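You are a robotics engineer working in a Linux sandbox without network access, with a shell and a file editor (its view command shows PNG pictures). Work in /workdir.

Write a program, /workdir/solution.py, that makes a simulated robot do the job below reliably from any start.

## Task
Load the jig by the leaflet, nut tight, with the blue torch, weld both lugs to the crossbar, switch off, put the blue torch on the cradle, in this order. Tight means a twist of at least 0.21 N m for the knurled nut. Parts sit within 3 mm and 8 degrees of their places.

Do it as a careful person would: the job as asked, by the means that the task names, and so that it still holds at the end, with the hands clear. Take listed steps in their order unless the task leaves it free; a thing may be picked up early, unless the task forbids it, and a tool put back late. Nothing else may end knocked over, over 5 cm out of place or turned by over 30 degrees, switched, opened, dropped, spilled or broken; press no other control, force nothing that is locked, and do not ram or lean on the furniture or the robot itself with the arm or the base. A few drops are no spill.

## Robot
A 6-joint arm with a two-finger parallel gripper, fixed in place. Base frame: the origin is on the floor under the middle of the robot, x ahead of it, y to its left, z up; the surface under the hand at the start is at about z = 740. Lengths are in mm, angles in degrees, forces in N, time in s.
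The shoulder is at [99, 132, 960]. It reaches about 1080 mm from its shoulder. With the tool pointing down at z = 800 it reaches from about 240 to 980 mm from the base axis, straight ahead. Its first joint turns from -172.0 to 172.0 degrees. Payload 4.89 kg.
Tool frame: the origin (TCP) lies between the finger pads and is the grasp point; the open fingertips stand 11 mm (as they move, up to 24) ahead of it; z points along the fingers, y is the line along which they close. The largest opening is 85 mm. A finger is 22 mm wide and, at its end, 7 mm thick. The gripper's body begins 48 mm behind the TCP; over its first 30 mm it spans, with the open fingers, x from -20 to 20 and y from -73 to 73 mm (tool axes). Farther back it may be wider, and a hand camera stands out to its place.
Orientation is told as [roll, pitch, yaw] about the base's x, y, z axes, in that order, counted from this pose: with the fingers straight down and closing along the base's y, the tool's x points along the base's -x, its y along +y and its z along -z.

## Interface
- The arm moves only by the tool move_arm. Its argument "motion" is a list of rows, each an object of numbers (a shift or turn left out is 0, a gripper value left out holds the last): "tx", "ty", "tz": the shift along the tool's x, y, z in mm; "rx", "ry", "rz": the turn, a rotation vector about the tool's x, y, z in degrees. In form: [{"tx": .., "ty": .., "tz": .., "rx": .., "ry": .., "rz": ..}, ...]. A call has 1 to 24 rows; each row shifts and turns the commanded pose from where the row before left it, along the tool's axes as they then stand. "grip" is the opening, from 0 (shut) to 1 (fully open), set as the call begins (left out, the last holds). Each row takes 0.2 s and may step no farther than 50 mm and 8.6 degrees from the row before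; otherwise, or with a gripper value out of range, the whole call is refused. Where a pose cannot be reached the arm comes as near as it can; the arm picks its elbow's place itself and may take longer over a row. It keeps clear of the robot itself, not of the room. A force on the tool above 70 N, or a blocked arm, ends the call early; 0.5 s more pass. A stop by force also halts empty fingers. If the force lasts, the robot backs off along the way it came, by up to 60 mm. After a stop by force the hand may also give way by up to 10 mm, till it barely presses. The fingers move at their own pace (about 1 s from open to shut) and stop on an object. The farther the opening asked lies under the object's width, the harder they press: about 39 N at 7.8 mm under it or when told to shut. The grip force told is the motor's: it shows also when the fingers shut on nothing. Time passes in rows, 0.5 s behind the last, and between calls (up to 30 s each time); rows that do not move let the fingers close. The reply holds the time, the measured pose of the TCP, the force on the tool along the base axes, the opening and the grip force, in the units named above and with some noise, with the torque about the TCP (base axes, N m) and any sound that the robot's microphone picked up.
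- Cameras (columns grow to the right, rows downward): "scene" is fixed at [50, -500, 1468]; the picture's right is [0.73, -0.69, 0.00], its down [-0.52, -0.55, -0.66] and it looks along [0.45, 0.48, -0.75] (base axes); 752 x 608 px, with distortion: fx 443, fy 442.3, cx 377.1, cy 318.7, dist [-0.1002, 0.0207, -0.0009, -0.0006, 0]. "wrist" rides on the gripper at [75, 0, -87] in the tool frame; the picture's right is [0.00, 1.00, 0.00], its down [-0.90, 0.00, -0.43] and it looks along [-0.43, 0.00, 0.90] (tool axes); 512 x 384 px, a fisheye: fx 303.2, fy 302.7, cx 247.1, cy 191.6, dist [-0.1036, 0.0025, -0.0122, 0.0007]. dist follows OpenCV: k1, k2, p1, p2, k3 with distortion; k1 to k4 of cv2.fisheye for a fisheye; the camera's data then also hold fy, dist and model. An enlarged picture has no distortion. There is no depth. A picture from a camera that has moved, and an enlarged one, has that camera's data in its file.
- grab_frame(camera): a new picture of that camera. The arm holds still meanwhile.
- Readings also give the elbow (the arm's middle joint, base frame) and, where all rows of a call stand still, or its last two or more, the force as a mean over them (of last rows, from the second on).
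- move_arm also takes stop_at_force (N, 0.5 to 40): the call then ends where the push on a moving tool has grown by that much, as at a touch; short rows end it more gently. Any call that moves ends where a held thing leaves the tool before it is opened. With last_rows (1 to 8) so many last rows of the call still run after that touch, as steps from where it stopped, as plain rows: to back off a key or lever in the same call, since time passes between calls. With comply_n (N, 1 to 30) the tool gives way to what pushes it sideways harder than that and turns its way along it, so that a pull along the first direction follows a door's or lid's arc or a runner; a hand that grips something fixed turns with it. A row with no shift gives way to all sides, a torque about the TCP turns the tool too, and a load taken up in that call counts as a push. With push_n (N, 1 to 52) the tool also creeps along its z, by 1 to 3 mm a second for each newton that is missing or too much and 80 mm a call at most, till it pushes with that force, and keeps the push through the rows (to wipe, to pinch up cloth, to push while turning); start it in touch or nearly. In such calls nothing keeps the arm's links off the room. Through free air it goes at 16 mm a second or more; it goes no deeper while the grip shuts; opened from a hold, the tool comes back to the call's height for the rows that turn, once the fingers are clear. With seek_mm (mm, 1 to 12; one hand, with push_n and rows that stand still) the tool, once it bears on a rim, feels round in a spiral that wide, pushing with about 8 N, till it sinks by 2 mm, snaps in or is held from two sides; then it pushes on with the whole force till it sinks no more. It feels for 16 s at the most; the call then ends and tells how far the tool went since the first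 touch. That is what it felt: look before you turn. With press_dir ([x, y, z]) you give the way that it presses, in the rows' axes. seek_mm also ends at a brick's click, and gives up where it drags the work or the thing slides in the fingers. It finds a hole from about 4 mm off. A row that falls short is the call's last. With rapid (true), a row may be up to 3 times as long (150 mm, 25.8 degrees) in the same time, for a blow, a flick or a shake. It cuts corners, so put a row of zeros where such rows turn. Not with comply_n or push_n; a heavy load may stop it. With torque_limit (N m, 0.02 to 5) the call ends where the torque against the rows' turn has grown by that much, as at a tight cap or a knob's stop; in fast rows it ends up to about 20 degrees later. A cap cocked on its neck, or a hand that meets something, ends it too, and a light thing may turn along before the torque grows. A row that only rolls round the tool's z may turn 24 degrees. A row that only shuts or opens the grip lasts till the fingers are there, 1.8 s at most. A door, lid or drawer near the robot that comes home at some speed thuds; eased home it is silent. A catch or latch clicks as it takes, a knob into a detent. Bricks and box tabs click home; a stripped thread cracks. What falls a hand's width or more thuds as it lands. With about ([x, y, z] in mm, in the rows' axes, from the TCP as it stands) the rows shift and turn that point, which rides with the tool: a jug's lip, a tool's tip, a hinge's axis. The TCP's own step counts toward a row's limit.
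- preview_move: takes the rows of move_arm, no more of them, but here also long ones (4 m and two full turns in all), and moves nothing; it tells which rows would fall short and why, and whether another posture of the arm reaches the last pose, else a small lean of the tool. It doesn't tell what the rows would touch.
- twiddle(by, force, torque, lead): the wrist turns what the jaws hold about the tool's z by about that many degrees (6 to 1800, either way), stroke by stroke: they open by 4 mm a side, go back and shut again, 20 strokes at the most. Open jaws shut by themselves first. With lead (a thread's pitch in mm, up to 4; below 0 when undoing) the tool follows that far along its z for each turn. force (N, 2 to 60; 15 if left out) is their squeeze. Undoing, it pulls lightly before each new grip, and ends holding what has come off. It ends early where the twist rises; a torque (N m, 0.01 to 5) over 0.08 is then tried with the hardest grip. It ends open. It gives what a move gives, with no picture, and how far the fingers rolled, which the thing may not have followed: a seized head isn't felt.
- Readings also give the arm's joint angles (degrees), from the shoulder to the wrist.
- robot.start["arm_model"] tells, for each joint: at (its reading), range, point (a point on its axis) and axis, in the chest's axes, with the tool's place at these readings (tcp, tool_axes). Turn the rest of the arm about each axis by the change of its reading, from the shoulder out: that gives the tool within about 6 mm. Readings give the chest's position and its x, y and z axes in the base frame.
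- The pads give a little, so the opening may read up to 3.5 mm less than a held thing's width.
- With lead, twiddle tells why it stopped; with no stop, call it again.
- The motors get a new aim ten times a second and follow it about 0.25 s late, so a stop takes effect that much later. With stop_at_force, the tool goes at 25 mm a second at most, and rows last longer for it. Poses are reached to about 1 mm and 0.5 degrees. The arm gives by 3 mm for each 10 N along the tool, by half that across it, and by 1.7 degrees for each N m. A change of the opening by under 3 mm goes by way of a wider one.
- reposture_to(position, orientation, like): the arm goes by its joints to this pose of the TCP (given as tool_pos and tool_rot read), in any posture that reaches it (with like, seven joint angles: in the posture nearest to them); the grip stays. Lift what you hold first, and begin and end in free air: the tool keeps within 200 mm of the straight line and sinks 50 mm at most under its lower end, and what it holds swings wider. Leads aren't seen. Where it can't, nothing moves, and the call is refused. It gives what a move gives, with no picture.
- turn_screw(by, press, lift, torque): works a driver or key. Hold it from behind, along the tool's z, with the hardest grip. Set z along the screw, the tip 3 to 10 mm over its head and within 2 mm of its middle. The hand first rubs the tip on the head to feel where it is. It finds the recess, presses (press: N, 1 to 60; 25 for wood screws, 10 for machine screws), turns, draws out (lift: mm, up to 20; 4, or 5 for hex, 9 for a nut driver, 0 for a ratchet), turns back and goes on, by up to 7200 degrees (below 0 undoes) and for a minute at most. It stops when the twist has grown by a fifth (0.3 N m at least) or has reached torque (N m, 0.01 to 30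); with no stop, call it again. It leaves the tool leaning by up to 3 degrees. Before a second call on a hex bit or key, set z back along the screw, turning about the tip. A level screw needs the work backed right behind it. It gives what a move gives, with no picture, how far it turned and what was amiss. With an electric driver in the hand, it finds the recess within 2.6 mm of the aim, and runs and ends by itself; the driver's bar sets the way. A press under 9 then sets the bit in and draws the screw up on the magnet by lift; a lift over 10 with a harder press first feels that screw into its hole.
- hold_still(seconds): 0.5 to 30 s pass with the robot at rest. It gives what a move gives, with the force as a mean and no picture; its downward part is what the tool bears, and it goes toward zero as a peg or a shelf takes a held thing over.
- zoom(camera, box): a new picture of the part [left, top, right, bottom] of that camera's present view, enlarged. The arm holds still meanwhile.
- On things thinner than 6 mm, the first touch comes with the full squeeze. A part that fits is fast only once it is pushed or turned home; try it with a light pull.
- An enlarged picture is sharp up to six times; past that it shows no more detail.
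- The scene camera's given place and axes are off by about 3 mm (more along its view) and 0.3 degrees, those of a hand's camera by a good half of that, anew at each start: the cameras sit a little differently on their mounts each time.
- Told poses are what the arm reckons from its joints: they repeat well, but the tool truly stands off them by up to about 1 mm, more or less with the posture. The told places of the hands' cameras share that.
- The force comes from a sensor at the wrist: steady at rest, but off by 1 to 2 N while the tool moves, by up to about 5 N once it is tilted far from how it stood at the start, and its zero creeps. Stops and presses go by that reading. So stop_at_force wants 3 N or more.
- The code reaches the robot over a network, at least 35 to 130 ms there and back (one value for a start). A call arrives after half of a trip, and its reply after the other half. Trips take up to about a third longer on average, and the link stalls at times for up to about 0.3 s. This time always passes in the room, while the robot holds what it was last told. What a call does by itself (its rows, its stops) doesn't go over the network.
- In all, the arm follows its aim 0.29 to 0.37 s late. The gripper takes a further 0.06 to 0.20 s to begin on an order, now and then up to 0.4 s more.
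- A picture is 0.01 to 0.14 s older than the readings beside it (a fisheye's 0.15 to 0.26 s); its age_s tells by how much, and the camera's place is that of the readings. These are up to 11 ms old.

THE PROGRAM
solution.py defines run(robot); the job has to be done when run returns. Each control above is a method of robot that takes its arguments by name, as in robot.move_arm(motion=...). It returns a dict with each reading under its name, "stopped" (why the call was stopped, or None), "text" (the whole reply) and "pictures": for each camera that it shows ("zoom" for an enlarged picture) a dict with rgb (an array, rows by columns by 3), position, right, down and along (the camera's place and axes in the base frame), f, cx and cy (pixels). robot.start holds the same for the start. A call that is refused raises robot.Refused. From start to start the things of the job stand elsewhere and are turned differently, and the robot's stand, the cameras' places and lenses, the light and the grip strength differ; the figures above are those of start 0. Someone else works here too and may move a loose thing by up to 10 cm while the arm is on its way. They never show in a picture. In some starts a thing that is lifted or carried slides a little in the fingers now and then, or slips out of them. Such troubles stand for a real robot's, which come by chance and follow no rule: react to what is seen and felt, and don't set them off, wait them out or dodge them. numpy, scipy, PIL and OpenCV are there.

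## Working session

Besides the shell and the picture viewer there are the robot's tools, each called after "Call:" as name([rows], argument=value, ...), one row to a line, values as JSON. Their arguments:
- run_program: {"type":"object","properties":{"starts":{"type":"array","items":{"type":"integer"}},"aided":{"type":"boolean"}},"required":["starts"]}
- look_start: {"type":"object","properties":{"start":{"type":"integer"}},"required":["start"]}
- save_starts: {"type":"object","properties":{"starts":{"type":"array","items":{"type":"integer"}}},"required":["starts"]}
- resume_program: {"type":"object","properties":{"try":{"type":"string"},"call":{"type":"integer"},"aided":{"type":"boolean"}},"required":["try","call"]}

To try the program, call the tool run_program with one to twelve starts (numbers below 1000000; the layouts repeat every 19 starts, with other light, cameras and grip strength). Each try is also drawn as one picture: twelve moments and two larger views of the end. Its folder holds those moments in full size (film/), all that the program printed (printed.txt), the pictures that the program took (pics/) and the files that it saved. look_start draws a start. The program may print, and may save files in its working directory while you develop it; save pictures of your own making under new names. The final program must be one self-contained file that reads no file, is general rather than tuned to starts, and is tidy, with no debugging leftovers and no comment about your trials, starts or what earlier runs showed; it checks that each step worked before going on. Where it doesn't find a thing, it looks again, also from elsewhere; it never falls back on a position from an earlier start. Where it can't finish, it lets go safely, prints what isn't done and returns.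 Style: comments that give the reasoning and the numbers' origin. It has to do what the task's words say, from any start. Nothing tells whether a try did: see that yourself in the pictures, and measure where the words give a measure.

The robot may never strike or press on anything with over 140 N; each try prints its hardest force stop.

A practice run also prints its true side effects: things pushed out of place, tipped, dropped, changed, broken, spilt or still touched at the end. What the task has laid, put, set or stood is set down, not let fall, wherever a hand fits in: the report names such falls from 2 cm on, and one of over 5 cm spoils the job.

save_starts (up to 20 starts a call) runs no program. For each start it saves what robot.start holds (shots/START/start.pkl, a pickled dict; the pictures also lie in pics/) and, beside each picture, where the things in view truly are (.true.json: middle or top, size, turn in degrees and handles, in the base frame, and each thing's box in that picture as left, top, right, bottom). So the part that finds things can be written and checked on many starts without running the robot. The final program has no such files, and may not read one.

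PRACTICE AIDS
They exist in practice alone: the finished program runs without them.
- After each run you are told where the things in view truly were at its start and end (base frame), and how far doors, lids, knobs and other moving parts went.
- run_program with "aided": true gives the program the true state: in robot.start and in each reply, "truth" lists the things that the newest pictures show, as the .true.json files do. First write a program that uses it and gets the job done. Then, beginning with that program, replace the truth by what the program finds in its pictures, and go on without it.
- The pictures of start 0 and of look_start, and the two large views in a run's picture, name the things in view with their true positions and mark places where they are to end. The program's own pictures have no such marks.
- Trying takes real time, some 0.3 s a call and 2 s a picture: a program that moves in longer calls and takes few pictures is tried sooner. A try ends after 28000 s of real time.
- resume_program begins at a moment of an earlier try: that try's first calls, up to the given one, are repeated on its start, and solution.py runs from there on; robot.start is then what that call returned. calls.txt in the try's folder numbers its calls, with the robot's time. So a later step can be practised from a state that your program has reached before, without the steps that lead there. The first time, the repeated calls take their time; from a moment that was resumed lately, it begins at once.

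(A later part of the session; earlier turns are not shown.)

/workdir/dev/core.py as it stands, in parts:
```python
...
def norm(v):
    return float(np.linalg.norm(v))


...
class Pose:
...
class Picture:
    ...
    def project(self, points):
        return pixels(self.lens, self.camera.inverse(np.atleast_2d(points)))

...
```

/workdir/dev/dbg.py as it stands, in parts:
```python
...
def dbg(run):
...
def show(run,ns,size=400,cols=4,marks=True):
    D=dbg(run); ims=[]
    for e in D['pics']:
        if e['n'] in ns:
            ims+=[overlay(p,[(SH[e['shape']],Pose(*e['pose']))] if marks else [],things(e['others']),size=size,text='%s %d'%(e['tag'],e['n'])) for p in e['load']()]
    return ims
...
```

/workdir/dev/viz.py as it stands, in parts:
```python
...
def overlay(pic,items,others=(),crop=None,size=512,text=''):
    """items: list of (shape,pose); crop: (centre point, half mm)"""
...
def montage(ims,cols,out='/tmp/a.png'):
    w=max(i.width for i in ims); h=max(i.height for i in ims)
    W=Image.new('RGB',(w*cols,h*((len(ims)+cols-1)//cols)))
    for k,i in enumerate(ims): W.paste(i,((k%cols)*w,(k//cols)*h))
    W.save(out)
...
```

Call:
run_program(starts=[19,20,21,22,24,26,29,31,33,35,36,37], aided=true)

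```text
start 19: the program ran to its end; ended at 557 s after 314 calls; force stops 0; side effects: none; picture: runs/015_start19/film.png
truly, at the start (base frame, mm): crossbar middle [681.0, 319.0, 760.0], turned -96.0 degrees; locating pin middle [692.0, 512.0, 789.0], turned 51.0 degrees; pivot bush middle [769.0, 440.0, 750.0], turned -87.0 degrees; copper spacer middle [703.0, -261.0, 750.0], turned 4.0 degrees; lug plate middle [573.0, -177.0, 763.0], turned -73.0 degrees; locating pin middle [549.0, 151.0, 793.0], turned -27.0 degrees; pivot bush middle [481.0, 366.0, 765.0], turned -177.0 degrees; copper spacer middle [771.0, 154.0, 750.0], turned 118.0 degrees; lug plate middle [596.0, -254.0, 763.0], turned -73.0 degrees; clamp strap middle [694.0, 428.0, 764.0], turned -90.0 degrees; knurled nut middle [714.0, 568.0, 754.0], turned -81.0 degrees; blue torch middle [810.0, -134.0, 807.0], turned -90.0 degrees; cradle top [810.0, -160.0, 819.0], turned -90.0 degrees; blue lug board middle [566.0, -155.0, 752.0], turned -73.0 degrees
truly, at the end (base frame, mm): crossbar middle [601.0, 170.0, 782.0], turned -90.0 degrees; copper spacer middle [650.0, -239.0, 750.0], turned 4.0 degrees; pivot bush middle [516.0, 170.0, 787.0], turned 153.0 degrees; lug plate middle [604.0, -250.0, 766.0], turned -66.0 degrees; clamp strap middle [694.0, 429.0, 764.0], turned -91.0 degrees; knurled nut middle [714.0, 556.0, 760.0], turned -63.0 degrees; blue torch middle [810.0, -134.0, 807.0], turned -90.0 degrees; cradle top [810.0, -160.0, 819.0], turned -90.0 degrees; blue pin board middle [614.0, 464.0, 754.0], turned -90.0 degrees
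truly, parts that move: red torch button slides from 0 (shut) to 4 (open) mm: -0 at the start, -0 to -0 on the way, -0 at the end
[102 t196] Once more: the bush isn't where it was seen

start 20: the program ran to its end; ended at 478 s after 285 calls; force stops 0; side effects: none; picture: runs/015_start20/film.png
truly, at the start (base frame, mm): crossbar middle [567.0, 217.0, 760.0], turned -96.0 degrees; locating pin middle [641.0, 117.0, 793.0], turned 122.0 degrees; pivot bush middle [746.0, 299.0, 765.0], turned 41.0 degrees; copper spacer middle [477.0, -203.0, 750.0], turned -31.0 degrees; lug plate middle [531.0, -249.0, 763.0], turned -99.0 degrees; locating pin middle [448.0, 317.0, 777.0], turned 49.0 degrees; pivot bush middle [462.0, 108.0, 765.0], turned 18.0 degrees; copper spacer middle [631.0, -333.0, 750.0], turned 64.0 degrees; lug plate middle [518.0, -327.0, 763.0], turned -99.0 degrees; clamp strap middle [680.0, 345.0, 764.0], turned -90.0 degrees; knurled nut middle [796.0, 353.0, 748.0], turned 23.0 degrees; blue torch middle [810.0, -234.0, 807.0], turned -90.0 degrees; cradle top [810.0, -260.0, 819.0], turned -90.0 degrees; red torch button middle [810.0, -214.0, 856.0], slid to -0.0 (shut 0.0, open 4.0); blue lug board middle [535.0, -226.0, 752.0], turned -99.0 degrees
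truly, at the end (base frame, mm): crossbar middle [601.0, 70.0, 782.0], turned -90.0 degrees; locating pin middle [515.0, 70.0, 779.0], turned 92.0 degrees; pivot bush middle [685.0, 70.0, 787.0], turned 42.0 degrees; lug plate middle [521.0, -265.0, 763.0], turned -95.0 degrees; pivot bush middle [515.0, 71.0, 787.0], turned -12.0 degrees; copper spacer middle [648.0, -140.0, 754.0], turned 35.0 degrees; lug plate middle [516.0, -293.0, 775.0], turned -135.0 degrees; clamp strap middle [679.0, 345.0, 764.0], turned -91.0 degrees; knurled nut middle [839.0, 277.0, 755.0], turned -55.0 degrees; blue torch middle [810.0, -234.0, 807.0], turned -90.0 degrees; cradle top [810.0, -260.0, 819.0], turned -90.0 degrees; leaflet middle [956.0, 216.0, 873.0], turned -94.0 degrees; blue pin board middle [600.0, 380.0, 754.0], turned -90.0 degrees
truly, parts that move: red torch button slides from 0 (shut) to 4 (open) mm: -0 at the start, -0 to -0 on the way, -0 at the end

start 21: the program ran to its end; ended at 571 s after 328 calls; force stops 0; side effects: none; picture: runs/015_start21/film.png
truly, at the start (base frame, mm): crossbar middle [690.0, -401.0, 760.0], turned -126.0 degrees; locating pin middle [719.0, -100.0, 789.0], turned -58.0 degrees; pivot bush middle [910.0, -307.0, 765.0], turned -44.0 degrees; copper spacer middle [288.0, -673.0, 762.0], turned 164.0 degrees; lug plate middle [195.0, -700.0, 763.0], turned -155.0 degrees; locating pin middle [621.0, -201.0, 789.0], turned -8.0 degrees; pivot bush middle [685.0, -582.0, 765.0], turned -172.0 degrees; copper spacer middle [552.0, -710.0, 750.0], turned 153.0 degrees; lug plate middle [122.0, -733.0, 763.0], turned -155.0 degrees; clamp strap middle [778.0, -318.0, 764.0], turned -135.0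 degrees; knurled nut middle [851.0, -190.0, 751.0], turned 76.0 degrees; blue torch middle [443.0, -844.0, 807.0], turned -135.0 degrees; cradle top [425.0, -863.0, 819.0], turned -135.0 degrees; blue pin board middle [747.0, -237.0, 754.0], turned -135.0 degrees
truly, at the end (base frame, mm): crossbar middle [509.0, -481.0, 782.0], turned -135.0 degrees; locating pin middle [569.0, -541.0, 779.0], turned -88.0 degrees; pivot bush middle [569.0, -541.0, 787.0], turned -135.0 degrees; lug plate middle [195.0, -699.0, 763.0], turned -156.0 degrees; pivot bush middle [449.0, -420.0, 787.0], turned -165.0 degrees; copper spacer middle [547.0, -705.0, 750.0], turned -168.0 degrees; lug plate middle [189.0, -702.0, 771.0], turned -152.0 degrees; clamp strap middle [778.0, -319.0, 764.0], turned -134.0 degrees; knurled nut middle [656.0, -338.0, 748.0], turned 58.0 degrees; blue torch middle [443.0, -844.0, 807.0], turned -135.0 degrees; blue pin board middle [747.0, -237.0, 754.0], turned -135.0 degrees; leaflet middle [814.0, -723.0, 873.0], turned -122.0 degrees
truly, parts that move: red torch button slides from 0 (shut) to 4 (open) mm: -0 at the start, -0 to -0 on the way, -0 at the end
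[109 t210] Once more: the bush slipped out of the fingers
[110 t211] Once more: stopped in row 1: the held thing left the tool; the commanded pose is now the measured one

start 22: the program ran to its end; ended at 813 s after 431 calls; force stops 0; side effects: none; picture: runs/015_start22/film.png
truly, at the start (base frame, mm): crossbar middle [544.0, -173.0, 760.0], turned -137.0 degrees; locating pin middle [695.0, -320.0, 777.0], turned 91.0 degrees; pivot bush middle [631.0, 20.0, 750.0], turned -136.0 degrees; copper spacer middle [143.0, -477.0, 756.0], turned 18.0 degrees; lug plate middle [226.0, -503.0, 763.0], turned -160.0 degrees; locating pin middle [508.0, -328.0, 793.0], turned -16.0 degrees; pivot bush middle [849.0, -83.0, 765.0], turned -36.0 degrees; copper spacer middle [324.0, -304.0, 750.0], turned -164.0 degrees; lug plate middle [151.0, -531.0, 763.0], turned -160.0 degrees; clamp strap middle [736.0, -202.0, 764.0], turned -138.0 degrees; knurled nut middle [827.0, -224.0, 748.0], turned -122.0 degrees; blue torch middle [408.0, -667.0, 807.0], turned -135.0 degrees; cradle top [389.0, -686.0, 819.0], turned -135.0 degrees; blue lug board middle [248.0, -495.0, 752.0], turned -160.0 degrees; red torch button middle [421.0, -653.0, 856.0], slid to -0.0 (shut 0.0, open 4.0)
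truly, at the end (base frame, mm): crossbar middle [474.0, -303.0, 782.0], turned -135.0 degrees; locating pin middle [534.0, -364.0, 779.0], turned 107.0 degrees; pivot bush middle [534.0, -363.0, 787.0], turned -64.0 degrees; copper spacer middle [475.0, -366.0, 766.0], turned -47.0 degrees; lug plate middle [233.0, -516.0, 764.0], turned -156.0 degrees; locating pin middle [414.0, -243.0, 779.0], turned -79.0 degrees; pivot bush middle [414.0, -243.0, 787.0], turned -35.0 degrees; copper spacer middle [412.0, -303.0, 766.0], turned 92.0 degrees; lug plate middle [301.0, -404.0, 744.0], turned -141.0 degrees; clamp strap middle [731.0, -198.0, 764.0], turned -135.0 degrees; knurled nut middle [826.0, -190.0, 755.0], turned 145.0 degrees; blue torch middle [408.0, -667.0, 807.0], turned -135.0 degrees; cradle top [389.0, -686.0, 819.0], turned -135.0 degrees; blue pin board middle [708.0, -120.0, 754.0], turned -138.0 degrees; leaflet middle [795.0, -562.0, 873.0], turned -122.0 degrees
truly, parts that move: red torch button slides from 0 (shut) to 4 (open) mm: -0 at the start, -0 to -0 on the way, -0 at the end
[157 t331] Once more: the bush won't go to its place
[243 t494] Once more: the spacer has been moved

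start 24: the program ran to its end; ended at 614 s after 319 calls; force stops 0; side effects: none; picture: runs/015_start24/film.png
truly, at the start (base frame, mm): crossbar middle [748.0, 207.0, 760.0], turned -90.0 degrees; locating pin middle [781.0, 100.0, 793.0], turned -34.0 degrees; pivot bush middle [589.0, 183.0, 765.0], turned 15.0 degrees; copper spacer middle [711.0, -344.0, 750.0], turned -123.0 degrees; lug plate middle [605.0, -228.0, 763.0], turned -96.0 degrees; locating pin middle [686.0, 601.0, 751.0], turned 160.0 degrees; pivot bush middle [712.0, 309.0, 765.0], turned -99.0 degrees; copper spacer middle [719.0, -251.0, 750.0], turned 136.0 degrees; lug plate middle [597.0, -307.0, 763.0], turned -96.0 degrees; clamp strap middle [797.0, 369.0, 764.0], turned -98.0 degrees; knurled nut middle [890.0, 327.0, 748.0], turned -105.0 degrees; blue torch middle [910.0, -234.0, 807.0], turned -90.0 degrees; cradle top [910.0, -260.0, 819.0], turned -90.0 degrees; blue lug board middle [608.0, -205.0, 752.0], turned -96.0 degrees
truly, at the end (base frame, mm): crossbar middle [700.0, 71.0, 782.0], turned -90.0 degrees; locating pin middle [615.0, 70.0, 779.0], turned -63.0 degrees; pivot bush middle [615.0, 70.0, 787.0], turned -30.0 degrees; copper spacer middle [691.0, -198.0, 750.0], turned -140.0 degrees; lug plate middle [644.0, -40.0, 744.0], turned 86.0 degrees; locating pin middle [785.0, 70.0, 779.0], turned 119.0 degrees; pivot bush middle [785.0, 70.0, 787.0], turned -130.0 degrees; copper spacer middle [721.0, -131.0, 750.0], turned 109.0 degrees; lug plate middle [591.0, -315.0, 766.0], turned -88.0 degrees; clamp strap middle [767.0, 260.0, 745.0], turned -65.0 degrees; knurled nut middle [771.0, 190.0, 748.0], turned -86.0 degrees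; blue torch middle [910.0, -234.0, 807.0], turned -90.0 degrees; blue pin board middle [722.0, 414.0, 754.0], turned -98.0 degrees; leaflet middle [1084.0, 202.0, 873.0], turned -105.0 degrees; blue lug board middle [608.0, -205.0, 752.0], turned -96.0 degrees
truly, parts that move: red torch button slides from 0 (shut) to 4 (open) mm: -0 at the start, -0 to -0 on the way, -0 at the end

start 26: the program ran to its end; ended at 581 s after 336 calls; force stops 0; side effects: none; picture: runs/015_start26/film.png
truly, at the start (base frame, mm): crossbar middle [130.0, 589.0, 760.0], turned 135.0 degrees; locating pin middle [127.0, 905.0, 777.0], turned -124.0 degrees; pivot bush middle [122.0, 460.0, 765.0], turned -92.0 degrees; copper spacer middle [543.0, 383.0, 750.0], turned -136.0 degrees; lug plate middle [507.0, 319.0, 763.0], turned -71.0 degrees; locating pin middle [86.0, 694.0, 789.0], turned -109.0 degrees; pivot bush middle [19.0, 552.0, 765.0], turned -175.0 degrees; copper spacer middle [412.0, 612.0, 750.0], turned 102.0 degrees; lug plate middle [533.0, 243.0, 763.0], turned -71.0 degrees; clamp strap middle [153.0, 773.0, 764.0], turned -58.0 degrees; knurled nut middle [141.0, 850.0, 760.0], turned 23.0 degrees; blue torch middle [632.0, 443.0, 807.0], turned -45.0 degrees; cradle top [651.0, 424.0, 819.0], turned -45.0 degrees; blue lug board middle [500.0, 341.0, 752.0], turned -71.0 degrees; red torch button middle [618.0, 457.0, 856.0], slid to -0.0 (shut 0.0, open 4.0)
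truly, at the end (base frame, mm): crossbar middle [270.0, 509.0, 782.0], turned 135.0 degrees; locating pin middle [329.0, 569.0, 779.0], turned -169.0 degrees; pivot bush middle [209.0, 449.0, 787.0], turned -107.0 degrees; copper spacer middle [332.0, 510.0, 766.0], turned -60.0 degrees; lug plate middle [422.0, 323.0, 744.0], turned 113.0 degrees; locating pin middle [209.0, 449.0, 779.0], turned -138.0 degrees; pivot bush middle [329.0, 568.0, 787.0], turned 124.0 degrees; copper spacer middle [268.0, 446.0, 766.0], turned 131.0 degrees; lug plate middle [521.0, 244.0, 766.0], turned -62.0 degrees; clamp strap middle [151.0, 771.0, 764.0], turned -53.0 degrees; knurled nut middle [13.0, 718.0, 766.0], turned -20.0 degrees; blue torch middle [632.0, 443.0, 807.0], turned -45.0 degrees; cradle top [651.0, 424.0, 819.0], turned -45.0 degrees; blue pin board middle [67.0, 761.0, 754.0], turned -58.0 degrees
truly, parts that move: red torch button slides from 0 (shut) to 4 (open) mm: -0 at the start, -0 to -0 on the way, -0 at the end
[184 t345] Once more: the spacer slipped out of the fingers

start 29: the program ran to its end; ended at 643 s after 351 calls; force stops 0; side effects: none; picture: runs/015_start29/film.png
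truly, at the start (base frame, mm): crossbar middle [587.0, -120.0, 760.0], turned -135.0 degrees; locating pin middle [808.0, -164.0, 777.0], turned -154.0 degrees; pivot bush middle [496.0, -106.0, 765.0], turned 88.0 degrees; copper spacer middle [506.0, -465.0, 750.0], turned 137.0 degrees; lug plate middle [271.0, -521.0, 763.0], turned -119.0 degrees; locating pin middle [700.0, 65.0, 789.0], turned -130.0 degrees; pivot bush middle [769.0, -209.0, 765.0], turned -74.0 degrees; copper spacer middle [583.0, -376.0, 750.0], turned -157.0 degrees; lug plate middle [232.0, -591.0, 763.0], turned -119.0 degrees; clamp strap middle [734.0, -103.0, 764.0], turned -131.0 degrees; knurled nut middle [889.0, -9.0, 748.0], turned 178.0 degrees; blue torch middle [408.0, -596.0, 807.0], turned -135.0 degrees; cradle top [389.0, -615.0, 819.0], turned -135.0 degrees; blue lug board middle [282.0, -500.0, 752.0], turned -119.0 degrees; red torch button middle [422.0, -582.0, 856.0], slid to -0.0 (shut 0.0, open 4.0)
truly, at the end (base frame, mm): crossbar middle [475.0, -234.0, 782.0], turned -135.0 degrees; locating pin middle [413.0, -173.0, 779.0], turned 162.0 degrees; pivot bush middle [414.0, -173.0, 787.0], turned 29.0 degrees; lug plate middle [411.0, -233.0, 780.0], turned -135.0 degrees; locating pin middle [534.0, -293.0, 779.0], turned -145.0 degrees; pivot bush middle [534.0, -293.0, 787.0], turned -60.0 degrees; lug plate middle [475.0, -296.0, 780.0], turned -135.0 degrees; clamp strap middle [653.0, -140.0, 745.0], turned -40.0 degrees; knurled nut middle [854.0, -57.0, 755.0], turned 177.0 degrees; blue torch middle [408.0, -596.0, 807.0], turned -135.0 degrees; cradle top [389.0, -615.0, 819.0], turned -135.0 degrees; blue pin board middle [696.0, -24.0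, 754.0], turned -131.0 degrees; leaflet middle [816.0, -366.0, 873.0], turned -137.0 degrees
truly, parts that move: red torch button slides from 0 (shut) to 4 (open) mm: -0 at the start, -0 to -0 on the way, -0 at the end
[134 t259] Once more: the crossbar slipped out of the fingers

start 31: the program ran to its end; ended at 570 s after 320 calls; force stops 0; side effects: none; picture: runs/015_start31/film.png
truly, at the start (base frame, mm): crossbar middle [562.0, 269.0, 760.0], turned -95.0 degrees; locating pin middle [490.0, 470.0, 789.0], turned 30.0 degrees; pivot bush middle [736.0, 290.0, 765.0], turned -14.0 degrees; copper spacer middle [765.0, -70.0, 750.0], turned 164.0 degrees; lug plate middle [625.0, -247.0, 763.0], turned -72.0 degrees; locating pin middle [625.0, 555.0, 777.0], turned 164.0 degrees; pivot bush middle [765.0, 444.0, 765.0], turned 54.0 degrees; copper spacer middle [871.0, -185.0, 750.0], turned -5.0 degrees; lug plate middle [650.0, -323.0, 763.0], turned -72.0 degrees; clamp strap middle [682.0, 412.0, 764.0], turned -86.0 degrees; knurled nut middle [780.0, 366.0, 748.0], turned 48.0 degrees; blue torch middle [810.0, -184.0, 807.0], turned -90.0 degrees; cradle top [810.0, -210.0, 819.0], turned -90.0 degrees; blue pin board middle [600.0, 442.0, 754.0], turned -86.0 degrees
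truly, at the end (base frame, mm): crossbar middle [599.0, 120.0, 782.0], turned -90.0 degrees; locating pin middle [515.0, 120.0, 779.0], turned -29.0 degrees; pivot bush middle [514.0, 120.0, 787.0], turned -15.0 degrees; lug plate middle [555.0, 76.0, 780.0], turned -90.0 degrees; pivot bush middle [684.0, 120.0, 787.0], turned 23.0 degrees; lug plate middle [645.0, 76.0, 780.0], turned -90.0 degrees; clamp strap middle [676.0, 390.0, 764.0], turned -73.0 degrees; knurled nut middle [735.0, 312.0, 748.0], turned 58.0 degrees; blue torch middle [810.0, -184.0, 807.0], turned -90.0 degrees; cradle top [810.0, -210.0, 819.0], turned -90.0 degrees; leaflet middle [995.0, 277.0, 873.0], turned -104.0 degrees; blue pin board middle [600.0, 442.0, 754.0], turned -86.0 degrees
truly, parts that move: red torch button slides from 0 (shut) to 4 (open) mm: -0 at the start, -0 to -0 on the way, -0 at the end

start 33: the program ran to its end; ended at 712 s after 386 calls; force stops 0; side effects: none; picture: runs/015_start33/film.png
truly, at the start (base frame, mm): crossbar middle [635.0, -190.0, 760.0], turned -133.0 degrees; locating pin middle [645.0, 1.0, 777.0], turned 45.0 degrees; pivot bush middle [858.0, -11.0, 765.0], turned -36.0 degrees; copper spacer middle [286.0, -648.0, 750.0], turned 169.0 degrees; lug plate middle [252.0, -502.0, 763.0], turned -151.0 degrees; locating pin middle [732.0, -391.0, 751.0], turned 40.0 degrees; pivot bush middle [775.0, -281.0, 765.0], turned -89.0 degrees; copper spacer middle [422.0, -340.0, 750.0], turned 86.0 degrees; lug plate middle [182.0, -541.0, 763.0], turned -151.0 degrees; clamp strap middle [795.0, -166.0, 764.0], turned -135.0 degrees; knurled nut middle [871.0, -166.0, 751.0], turned -66.0 degrees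; blue torch middle [478.0, -667.0, 807.0], turned -135.0 degrees; cradle top [460.0, -686.0, 819.0], turned -135.0 degrees; blue lug board middle [272.0, -491.0, 752.0], turned -151.0 degrees; red torch button middle [492.0, -653.0, 856.0], slid to -0.0 (shut 0.0, open 4.0)
truly, at the end (base frame, mm): crossbar middle [544.0, -304.0, 782.0], turned -135.0 degrees; locating pin middle [484.0, -244.0, 779.0], turned -30.0 degrees; pivot bush middle [605.0, -364.0, 787.0], turned -51.0 degrees; copper spacer middle [315.0, -621.0, 750.0], turned 168.0 degrees; lug plate middle [247.0, -504.0, 766.0], turned -151.0 degrees; locating pin middle [604.0, -364.0, 779.0], turned 31.0 degrees; pivot bush middle [485.0, -244.0, 787.0], turned -134.0 degrees; copper spacer middle [372.0, -313.0, 750.0], turned 86.0 degrees; lug plate middle [213.0, -536.0, 760.0], turned 29.0 degrees; clamp strap middle [787.0, -170.0, 771.0], turned -128.0 degrees; knurled nut middle [879.0, -100.0, 763.0], turned -105.0 degrees; blue torch middle [478.0, -667.0, 807.0], turned -135.0 degrees; cradle top [460.0, -686.0, 819.0], turned -135.0 degrees; blue pin board middle [764.0, -85.0, 754.0], turned -135.0 degrees; leaflet middle [906.0, -420.0, 873.0], turned -129.0 degrees
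truly, parts that move: red torch button slides from 0 (shut) to 4 (open) mm: -0 at the start, -0 to -0 on the way, -0 at the end
[141 t318] Once more: the pin won't go to its place

start 35: the program ran to its end; ended at 520 s after 307 calls; force stops 0; side effects: none; picture: runs/015_start35/film.png
truly, at the start (base frame, mm): crossbar middle [523.0, -244.0, 760.0], turned -136.0 degrees; locating pin middle [777.0, -174.0, 777.0], turned 64.0 degrees; pivot bush middle [531.0, -350.0, 765.0], turned 173.0 degrees; copper spacer middle [132.0, -374.0, 750.0], turned 159.0 degrees; lug plate middle [184.0, -614.0, 763.0], turned -130.0 degrees; locating pin middle [383.0, -298.0, 793.0], turned 155.0 degrees; pivot bush middle [561.0, -66.0, 777.0], turned 112.0 degrees; copper spacer middle [204.0, -359.0, 750.0], turned 144.0 degrees; lug plate middle [132.0, -676.0, 763.0], turned -130.0 degrees; clamp strap middle [604.0, -182.0, 764.0], turned -143.0 degrees; knurled nut middle [651.0, -79.0, 760.0], turned 45.0 degrees; blue torch middle [302.0, -702.0, 807.0], turned -135.0 degrees; cradle top [283.0, -721.0, 819.0], turned -135.0 degrees; red torch button middle [316.0, -689.0, 856.0], slid to -0.0 (shut 0.0, open 4.0); blue lug board middle [199.0, -597.0, 752.0], turned -130.0 degrees; leaflet middle [752.0, -457.0, 873.0], turned -128.0 degrees
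truly, at the end (base frame, mm): crossbar middle [367.0, -339.0, 782.0], turned -135.0 degrees; locating pin middle [428.0, -399.0, 779.0], turned 64.0 degrees; pivot bush middle [308.0, -279.0, 787.0], turned 113.0 degrees; copper spacer middle [369.0, -402.0, 766.0], turned -155.0 degrees; lug plate middle [177.0, -620.0, 766.0], turned -125.0 degrees; locating pin middle [307.0, -279.0, 779.0], turned 124.0 degrees; pivot bush middle [428.0, -399.0, 787.0], turned 111.0 degrees; copper spacer middle [305.0, -338.0, 766.0], turned 36.0 degrees; lug plate middle [117.0, -612.0, 752.0], turned 75.0 degrees; clamp strap middle [510.0, -230.0, 752.0], turned -146.0 degrees; knurled nut middle [536.0, -182.0, 760.0], turned 76.0 degrees; blue torch middle [302.0, -702.0, 807.0], turned -135.0 degrees; cradle top [283.0, -721.0, 819.0], turned -135.0 degrees; blue pin board middle [584.0, -97.0, 754.0], turned -143.0 degrees; leaflet middle [752.0, -457.0, 873.0], turned -128.0 degrees
truly, parts that move: red torch button slides from 0 (shut) to 4 (open) mm: -0 at the start, -0 to -0 on the way, -0 at the end

start 36: the program ran to its end; ended at 479 s after 283 calls; force stops 0; side effects: none; picture: runs/015_start36/film.png
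truly, at the start (base frame, mm): crossbar middle [525.0, -350.0, 760.0], turned -137.0 degrees; locating pin middle [362.0, -463.0, 793.0], turned 98.0 degrees; pivot bush middle [616.0, -371.0, 765.0], turned 50.0 degrees; copper spacer middle [448.0, -832.0, 750.0], turned 62.0 degrees; lug plate middle [187.0, -710.0, 763.0], turned -142.0 degrees; locating pin middle [613.0, -505.0, 777.0], turned 157.0 degrees; pivot bush middle [796.0, -222.0, 765.0], turned -33.0 degrees; copper spacer middle [74.0, -783.0, 750.0], turned -137.0 degrees; lug plate middle [124.0, -759.0, 763.0], turned -142.0 degrees; clamp strap middle [690.0, -343.0, 764.0], turned -135.0 degrees; blue torch middle [373.0, -844.0, 807.0], turned -135.0 degrees; cradle top [354.0, -863.0, 819.0], turned -135.0 degrees; blue lug board middle [206.0, -696.0, 752.0], turned -142.0 degrees
truly, at the end (base frame, mm): crossbar middle [525.0, -354.0, 760.0], turned -135.0 degrees; locating pin middle [378.0, -420.0, 779.0], turned 53.0 degrees; pivot bush middle [378.0, -420.0, 787.0], turned -39.0 degrees; copper spacer middle [450.0, -826.0, 750.0], turned 66.0 degrees; lug plate middle [349.0, -607.0, 744.0], turned -139.0 degrees; locating pin middle [499.0, -540.0, 779.0], turned -173.0 degrees; pivot bush middle [630.0, -442.0, 750.0], turned 49.0 degrees; copper spacer middle [70.0, -811.0, 754.0], turned -81.0 degrees; lug plate middle [119.0, -761.0, 766.0], turned -139.0 degrees; clamp strap middle [640.0, -380.0, 757.0], turned -146.0 degrees; knurled nut middle [510.0, -261.0, 755.0], turned 80.0 degrees; blue torch middle [383.0, -858.0, 818.0], turned -135.0 degrees; cradle top [354.0, -863.0, 819.0], turned -135.0 degrees; blue pin board middle [658.0, -261.0, 754.0], turned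 -135.0 degrees; leaflet middle [799.0, -623.0, 873.0], turned -127.0 degrees
truly, parts that move: red torch button slides from 0 (shut) to 4 (open) mm: -0 at the start, -0 to -0 on the way, -0 at the end

start 37: the program ran to its end; ended at 458 s after 272 calls; force stops 0; side effects: none; picture: runs/015_start37/film.png
truly, at the start (base frame, mm): crossbar middle [623.0, -282.0, 760.0], turned -133.0 degrees; locating pin middle [649.0, 16.0, 777.0], turned 76.0 degrees; pivot bush middle [641.0, -452.0, 765.0], turned -110.0 degrees; copper spacer middle [356.0, -590.0, 750.0], turned -126.0 degrees; lug plate middle [153.0, -580.0, 763.0], turned -142.0 degrees; locating pin middle [861.0, -102.0, 777.0], turned 41.0 degrees; pivot bush middle [806.0, -301.0, 765.0], turned -177.0 degrees; copper spacer middle [262.0, -594.0, 750.0], turned -144.0 degrees; lug plate middle [89.0, -629.0, 763.0], turned -142.0 degrees; clamp strap middle [711.0, -208.0, 764.0], turned -139.0 degrees; knurled nut middle [691.0, -153.0, 760.0], turned 8.0 degrees; blue torch middle [408.0, -738.0, 807.0], turned -135.0 degrees; cradle top [389.0, -757.0, 819.0], turned -135.0 degrees; blue lug board middle [171.0, -566.0, 752.0], turned -142.0 degrees; red torch button middle [421.0, -724.0, 856.0], slid to -0.0 (shut 0.0, open 4.0)
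truly, at the end (base frame, mm): crossbar middle [589.0, -425.0, 795.0], turned -145.0 degrees; locating pin middle [414.0, -315.0, 779.0], turned -14.0 degrees; pivot bush middle [649.0, -411.0, 750.0], turned -11.0 degrees; copper spacer middle [276.0, -554.0, 750.0], turned -67.0 degrees; lug plate middle [153.0, -581.0, 763.0], turned -142.0 degrees; locating pin middle [862.0, -103.0, 777.0], turned 33.0 degrees; pivot bush middle [772.0, -317.0, 765.0], turned -179.0 degrees; copper spacer middle [274.0, -504.0, 762.0], turned -129.0 degrees; lug plate middle [89.0, -629.0, 763.0], turned -143.0 degrees; clamp strap middle [635.0, -253.0, 752.0], turned -139.0 degrees; knurled nut middle [673.0, -109.0, 760.0], turned 34.0 degrees; blue torch middle [408.0, -738.0, 807.0], turned -135.0 degrees; cradle top [389.0, -757.0, 819.0], turned -135.0 degrees; blue pin board middle [684.0, -125.0, 754.0], turned -139.0 degrees
truly, parts that move: red torch button slides from 0 (shut) to 4 (open) mm: -0 at the start, -0 to -0 on the way, -0 at the end
```

```bash
cd /workdir && echo --36; grep -n -E "survey|exam spacer|plan spacer|DROP|skip" runs/015_start36/log.txt | cut -c1-200 | head -20; echo --22; grep -n -E "^\[" runs/015_start22/log.txt | sed -n 14,40p | cut -c1-120; echo --33;  grep -n -E "^\[" runs/015_start33/log.txt | sed -n 4,32p | cut -c1-120
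```

```text
--36
30:[28 t43] survey 7 spa[-44 -471  -6] cro[-31 154  4] spa[257 -243  -1]/32 bus[48 204  8] str[80 276  6] lug[-25 -419  4] lug[-16 -339  5] pin[141 107 19] nut[131 421 -8] bus[70 435  8] pin[-67 -41 3
132:[112 t214] DROP bush row 7/11
148:[125 t233] DROP crossbar up 25
155:[131 t243] exam spacer [-43.7 -471.1  -6.3] tilt 0 0.93
156:[131 t243] plan spacer c0.7 lean 14>15 op44 [6.2 0.0 20.1] to [-45.0 -43.3 10.0]
165:[139 t259] DROP spacer up 51
172:[145 t267] exam spacer [255.4 -241.4  -6.3] tilt 0 0.94
173:[145 t267] plan spacer c0.7 lean 0>0 op44 [0.0 0.0 17.4] to [45.0 -43.3 10.0]
182:[153 t286] DROP spacer up 70
199:[167 t310] DROP lug up 30
217:[182 t335] DROP lug row 5/8
234:[196 t359] DROP strap row 1/7
251:[210 t383] DROP nut row 6/12
273:[231 t410] survey 10
294:[251 t436] survey 10
--22
93:[79 t159] exam bush [-116.8 340.3  -5.8] tilt 89 0.73
94:[79 t159] plan bush c2.9 lean 36>52 op35 [-17.8  0.0 11.6] to [-85.0 -0.0 31.0]
105:[89 t189] hand bush [-0.6 0.1 0.8] [-0.0 -0.0 0.0] 0.80
111:[94 t200] ease left 10.6
116:[98 t206] hand bush [-0.2 0.0 0.3] [0.0 0.0 -0.0] 0.80
123:[104 t219] ease left 11.5
129:[109 t230] ease left 17.3
135:[114 t240] ease left 11.7
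141:[119 t251] ease left 13.1
149:[126 t264] ease left 15.4
155:[131 t275] ease left 16.9
161:[136 t286] ease left 12.4
167:[141 t296] ease left 10.6
173:[146 t307] ease left 14.5
179:[151 t318] ease left 16.9
185:[156 t329] ease left 19.7
187:[157 t331] Once more: the bush won't go to its place
199:[168 t356] exam bush [110.6 420.6  8.3] tilt 0 0.80
200:[168 t356] plan bush c0.0 lean 0>0 op35 [0.0 0.0 22.4] to [-85.0 -0.0 31.0]
211:[178 t376] hand bush [-0.6 -0.0 0.2] [-0.1 -0.1 -0.0] 0.96
222:[188 t394] seat bush [-0.0 -0.0 -0.9] [0.1 -0.2 0.0] 0.82
223:[188 t394] == try_step bush
228:[192 t400] exam bush [-18.8 479.6  8.3] tilt 0 0.84
229:[192 t400] plan bush c0.0 lean 0>0 op35 [0.0 0.0 22.4] to [85.0 0.0 31.0]
240:[202 t421] hand bush [-0.1 0.0 -0.0] [-0.0 0.0 0.0] 0.91
251:[212 t438] seat bush [0.2 0.0 -0.6] [0.1 -0.1 0.0] 0.89
252:[212 t438] == try_step crossbar
--33
36:[32 t75] exam pin [-144.9 287.6  18.6] tilt 0 0.82
37:[32 t75] plan pin c0.0 lean 0>0 op28 [0.0 0.0 29.5] to [-85.0  0.0 23.0]
48:[42 t93] hand pin [-0.3 -0.1 -0.3] [0.3 0.4 -0.0] 0.94
59:[52 t111] seat pin [-0.3 -0.1 -0.3] [-0.1 0.1 -0.0] 0.84
60:[52 t111] == try_step pin
65:[56 t119] exam pin [192.8 71.4 -3.5] tilt 98 0.69
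70:[60 t152] exam pin [193.1 71.4 -3.7] tilt 99 0.78
71:[60 t152] plan pin c0.2 lean 1>2 op28 [-22.3  0.0  2.1] to [100.0 -180.0  -4.0]
82:[70 t200] hand pin [-0.2 0.0 0.3] [0.0 0.2 0.1] 0.71
93:[80 t223] exam pin [99.3 -181.1  -4.2] tilt 100 0.79
94:[80 t223] plan pin c3.7 lean 55>45 op28 [-15.9  0.0 12.9] to [85.0 0.0 23.0]
105:[90 t248] hand pin [-0.9 -0.0 3.6] [-0.0 -6.8 0.0] 0.79
113:[97 t263] hand pin [-0.5 0.0 0.6] [-0.0 0.0 0.0] 0.84
158:[141 t318] Once more: the pin won't go to its place
170:[152 t342] exam pin [94.3 -185.9  18.6] tilt 0 0.80
171:[152 t342] plan pin c0.0 lean 0>0 op28 [0.0 0.0 29.5] to [85.0 0.0 23.0]
182:[162 t360] hand pin [-0.7 0.0 -0.0] [-0.1 0.2 0.0] 0.94
193:[172 t378] seat pin [-0.4 0.2 0.0] [-0.0 0.1 -0.0] 0.89
194:[172 t378] == try_step bush
199:[176 t383] exam bush [147.2 179.3  8.0] tilt 0 0.82
200:[176 t383] plan bush c0.0 lean 0>0 op35 [0.0 0.0 22.4] to [-85.0  0.0 31.0]
211:[186 t402] hand bush [-0.1 -0.0 -0.2] [0.2 0.0 0.0] 0.95
222:[196 t419] seat bush [0.1 0.3 -0.7] [-0.0 0.2 0.0] 0.89
223:[196 t419] == try_step bush
228:[200 t426] exam bush [15.1 429.2  8.1] tilt 0 0.79
229:[200 t426] plan bush c0.0 lean 0>0 op35 [0.0 0.0 22.4] to [85.0 0.0 31.0]
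240:[210 t446] hand bush [0.1 -0.0 -0.1] [0.0 0.0 -0.0] 0.91
251:[220 t463] seat bush [0.1 0.3 0.3] [-0.2 0.1 -0.0] 0.93
252:[220 t463] == try_step crossbar
```

```bash
cd /workdir && sed -n 174,184p runs/015_start36/log.txt | cut -c1-190; echo; sed -n 95,111p runs/015_start22/log.txt | cut -c1-190; echo; sed -n 95,120p runs/015_start33/log.txt | cut -c1-190; ls runs/015_start36/film
```

```text
  #146 t272 move 19 {'grip': 0.52} J[255.3 -209.4  99.8] rot[0.1  0.2 150.1] F[-0.4 0.0 -0.1] T[0.01, -0.05, -0.01] op44.4 g0  
  #147 t276 move 10 {'stop_at_force': 6} J[255.3 -240.5  35.4] rot[0.1 -0.3 150.1] F[-0.3 -0.2 -0.3] T[0.03, -0.04, 0.0] op44.4 g0  
  #148 zoom z44
  #149 t278 move 1  J[255.0 -241.5  34.2] rot[0.6  0.1 150.1] F[-0.3 0.4 -0.8] T[-0.07, -0.06, -0.02] op44.4 g0  
  #150 t279 move 6 {'stop_at_force': 6} J[255.3 -241.5  10.8] rot[0.6 -0.4 149.6] F[0.2 0.0 0.7] T[-0.03, 0.03, 0.0] op44.4 g0  
  #151 t281 move 1 {'grip': 0.0} J[256.3 -242.1  11.1] rot[0.6 -0.4 149.6] F[0.0 -0.1 -0.4] T[0.03, 0.01, 0.01] op28.1 g25  
  #152 t283 move 6 {'stop_at_force': 15} J[255.4 -241.3  34.6] rot[0.6 -0.4 150.1] F[-0.4 0.9 -1.9] T[-0.16, -0.06, -0.01] op28.1 g26  
  #153 t286 move 7  J[254.2 -241.0 104.2] rot[0.9 -0.1 150.1] F[-0.3 0.7 -2.0] T[-0.12, -0.04, -0.01] op28.1 g26  
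[153 t286] DROP spacer up 70
  #154 t287 move 1 {'grip': 0.45} J[254.2 -241.0 104.6] rot[0.9 -0.1 150.1] F[-0.7 0.3 -0.7] T[-0.06, -0.11, -0.01] op38.5 g0  ['heard: thud']
  #155 t288 move 1 {'stop_at_force': 15} J[252.7 -238.7 112.3] rot[0.9 -0.1 150.1] F[-0.8 0.2 -0.6] T[-0.04, -0.13, 0.0] op38.5 g0  

  #80 t170 move 14 {'grip': 0.41} J[-105.9 339.6 105.0] rot[0.4 36.2 -46.5] F[2.0 1.5 0.5] T[-0.13, 0.22, 0.33] op35.5 g0  
  #81 t174 move 9 {'stop_at_force': 6} J[-105.5 340.2  38.0] rot[0.1 36.8 -46.2] F[2.3 1.8 0.3] T[-0.16, 0.28, 0.37] op35.5 g0  
  #82 zoom z29
  #83 t175 move 1  J[-106.1 339.2  37.0] rot[-0.4 37.0 -47.0] F[2.2 1.4 0.3] T[-0.11, 0.27, 0.33] op35.5 g0  
  #84 t177 move 7 {'stop_at_force': 6} J[-105.3 340.0  12.2] rot[-0.2 36.4 -46.3] F[2.1 1.5 0.3] T[-0.12, 0.27, 0.33] op35.5 g0  
  #85 t178 move 1 {'grip': 0.0} J[-105.2 339.9  12.4] rot[-0.2 36.4 -46.3] F[1.8 1.2 0.7] T[-0.09, 0.25, 0.29] op18.8 g40  
  #86 t180 move 7 {'stop_at_force': 15} J[-105.3 340.2  38.1] rot[0.2 36.7 -46.6] F[2.2 1.4 -0.2] T[-0.15, 0.26, 0.32] op18.8 g40  
  #87 t184 move 8 {'stop_at_force': 15} J[-105.9 339.6 116.9] rot[0.2 36.7 -46.7] F[2.1 1.6 -0.6] T[-0.15, 0.28, 0.32] op18.8 g40  
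  #88 t189 move 17  J[-93.6 12.6 124.7] rot[-0.1 -52.3 -59.5] F[-2.3 -0.2 -0.7] T[-0.05, -0.22, 0.27] op18.8 g40  
  #89 zoom z30
[89 t189] hand bush [-0.6 0.1 0.8] [-0.0 -0.0 0.0] 0.80
  #90 t192 move 4 {'stop_at_force': 6} J[-103.1  4.8 101.3] rot[0.5 -52.6 -60.4] F[-1.9 -1.1 -1.0] T[-0.02, -0.19, 0.3] op18.8 g40  
  #91 t193 move 1  J[-103.1  5.0 101.2] rot[0.5 -52.6 -60.4] F[-2.2 -0.9 -0.5] T[0.03, -0.19, 0.32] op18.8 g40  
  #92 t198 move 23 {'stop_at_force': 8} J[-103.6  5.2  55.8] rot[-0.3 -52.4 -59.3] F[-2.4 0.0 -0.8] T[-0.07, -0.2, 0.25] op18.8 g40  
  #93 t199 move 10 {'stop_at_force': 16, 'comply_n': 2.5} J[-103.4  4.9  54.4] rot[-0.3 -52.4 -59.3] F[-2.6 -0.4 -0.4] T[0.0, -0.21, 0.29] op18.8 g40  
  #94 t200 move 10 {'stop_at_force': 16, 'comply_n': 2.5} J[-103.4  5.1  53.5] rot[-0.3 -52.4 -59.3] F[-1.9 -0.1 -0.8] T[-0.08, -0.17, 0.22] op18.8 g39  
[94 t200] ease left 10.6

  #81 t230 move 10 {'grip': 0.33} J[110.3 -170.2 104.9] rot[-0.2 55.2 -0.1] F[1.6 -0.6 -1.1] T[0.08, 0.34, -0.03] op28.3 g0  
  #82 t233 move 8 {'stop_at_force': 6} J[109.8 -170.2  44.6] rot[-0.2 55.2 -0.6] F[1.4 -0.4 -1.1] T[0.09, 0.33, -0.02] op28.3 g0  
  #83 zoom z29
  #84 t234 move 1  J[110.7 -169.4  45.8] rot[0.7 55.2 0.7] F[1.4 -0.4 -1.3] T[0.07, 0.37, 0.0] op28.3 g0  
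  #85 t237 move 10 {'stop_at_force': 6} J[110.0 -170.2  8.2] rot[-0.1 55.2 -0.5] F[1.2 -0.6 -1.1] T[0.08, 0.3, -0.01] op28.3 g0  
  #86 t238 move 1 {'grip': 0.0} J[110.0 -170.2  8.1] rot[-0.1 55.2 -0.5] F[1.2 -0.4 -1.1] T[0.1, 0.31, -0.03] op12.0 g23  
  #87 t241 move 10 {'stop_at_force': 15} J[109.7 -170.6  44.3] rot[-0.1 55.2 0.0] F[1.3 -0.6 -2.8] T[0.1, 0.39, -0.03] op12.0 g23  
  #88 t244 move 7 {'stop_at_force': 15} J[109.6 -170.4 114.4] rot[-0.1 55.2 0.0] F[1.2 -0.6 -2.6] T[0.1, 0.36, -0.04] op12.0 g23  
  #89 t248 move 17  J[74.5 -10.6 135.7] rot[-0.1 -44.8 -0.1] F[-1.4 -1.7 1.6] T[0.19, 0.08, 0.1] op12.0 g23  
  #90 zoom z30
[90 t248] hand pin [-0.9 -0.0 3.6] [-0.0 -6.8 0.0] 0.79
  #91 t254 move 10 {'stop_at_force': 6} J[74.2 -11.6 57.0] rot[-0.3 -38.1  0.2] F[-0.6 -1.2 1.5] T[0.14, 0.14, 0.07] op12.0 g23  
  #92 t254 move 1  J[72.6 -11.8 58.0] rot[0.3 -38.0 -0.2] F[-0.8 -1.6 0.8] T[0.18, 0.03, 0.09] op12.0 g23  
  #93 t256 move 11 {'stop_at_force': 8} J[72.8 -12.0 51.1] rot[0.2 -38.3  0.0] F[-0.9 -1.4 2.4] T[0.17, 0.06, 0.09] op12.0 g23 stopped in row 7: the force on the tool changed by as much as w
  #94 t257 move 2 {'stop_at_force': 15} J[72.6 -11.8 57.3] rot[-0.4 -37.8  0.3] F[-1.0 -1.4 0.5] T[0.17, -0.01, 0.08] op12.0 g23  
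  #95 t261 move 9 {'stop_at_force': 15} J[73.5 -11.8 140.6] rot[-0.5 -37.8  0.4] F[-1.0 -1.3 0.8] T[0.14, 0.02, 0.06] op12.0 g23  
  #96 t263 move 3  J[73.0 -12.5 140.3] rot[0.2 -37.7  0.0] F[-0.7 -1.4 0.9] T[0.16, 0.06, 0.07] op12.0 g22  
  #97 zoom z31
[97 t263] hand pin [-0.5 0.0 0.6] [-0.0 0.0 0.0] 0.84
  #98 t267 move 11 {'stop_at_force': 6} J[73.3 -11.3 57.6] rot[-0.4 -38.2  0.4] F[-0.7 -1.3 1.1] T[0.16, 0.07, 0.06] op12.0 g23  
  #99 t268 move 1  J[72.8 -12.1 57.2] rot[0.2 -38.1  0.0] F[-0.7 -1.4 1.0] T[0.16, 0.07, 0.05] op12.0 g23  
  #100 t270 move 11 {'stop_at_force': 8} J[72.6 -12.8 51.5] rot[0.0 -38.0  0.2] F[-0.8 -1.4 2.5] T[0.16, 0.08, 0.06] op12.0 g24 stopped in row 7: the force on the tool changed by as much as 
  #101 t271 move 2 {'stop_at_force': 15} J[72.6 -12.7 56.8] rot[0.1 -37.6 -0.3] F[-1.3 -1.3 0.3] T[0.17, -0.04, 0.05] op12.0 g23  
  #102 t272 move 1 {'stop_at_force': 6} J[71.9 -13.3 57.5] rot[-0.6 -38.0  0.5] F[-0.8 -1.7 0.7] T[0.2, 0.05, 0.09] op12.0 g23  
  #103 t272 move 1  J[73.5 -13.3 57.2] rot[0.1 -38.0  0.1] F[-1.0 -1.4 0.6] T[0.16, 0.0, 0.06] op12.0 g22  
  #104 t274 move 11 {'stop_at_force': 8} J[72.5 -13.7 51.5] rot[-0.3 -38.3  0.3] F[-1.0 -1.2 2.7] T[0.17, 0.08, 0.08] op12.0 g23 stopped in row 7: the force on the tool changed by as much as
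00_0s.png
01_29s.png
02_70s.png
03_92s.png
04_120s.png
05_144s.png
06_182s.png
07_215s.png
08_267s.png
09_333s.png
10_391s.png
11_479s.png
```

```bash
cd /workdir && python3 - <<'EOF'
import sys; sys.path.insert(0,'/workdir/dev')
from dbg import *
ims=show('015_start36',[145],380)
D=dbg('015_start36'); S=[e for e in D['pics'] if e['tag']=='survey']
jig=Pose(*S[0]['pose'])
for e in (S[0],S[-1]):
    pics=e['load'](); c=jig((215,-300,60)); p=min(pics,key=lambda p:norm(p.project(c)[0]-p.rgb.shape[0]/2))
    ims.append(overlay(p,[],size=380))
ims+=show('015_start33',[70,90,97],380)+show('015_start22',[89],380)
montage(ims,4)
EOF
```

```text
(no output)
```

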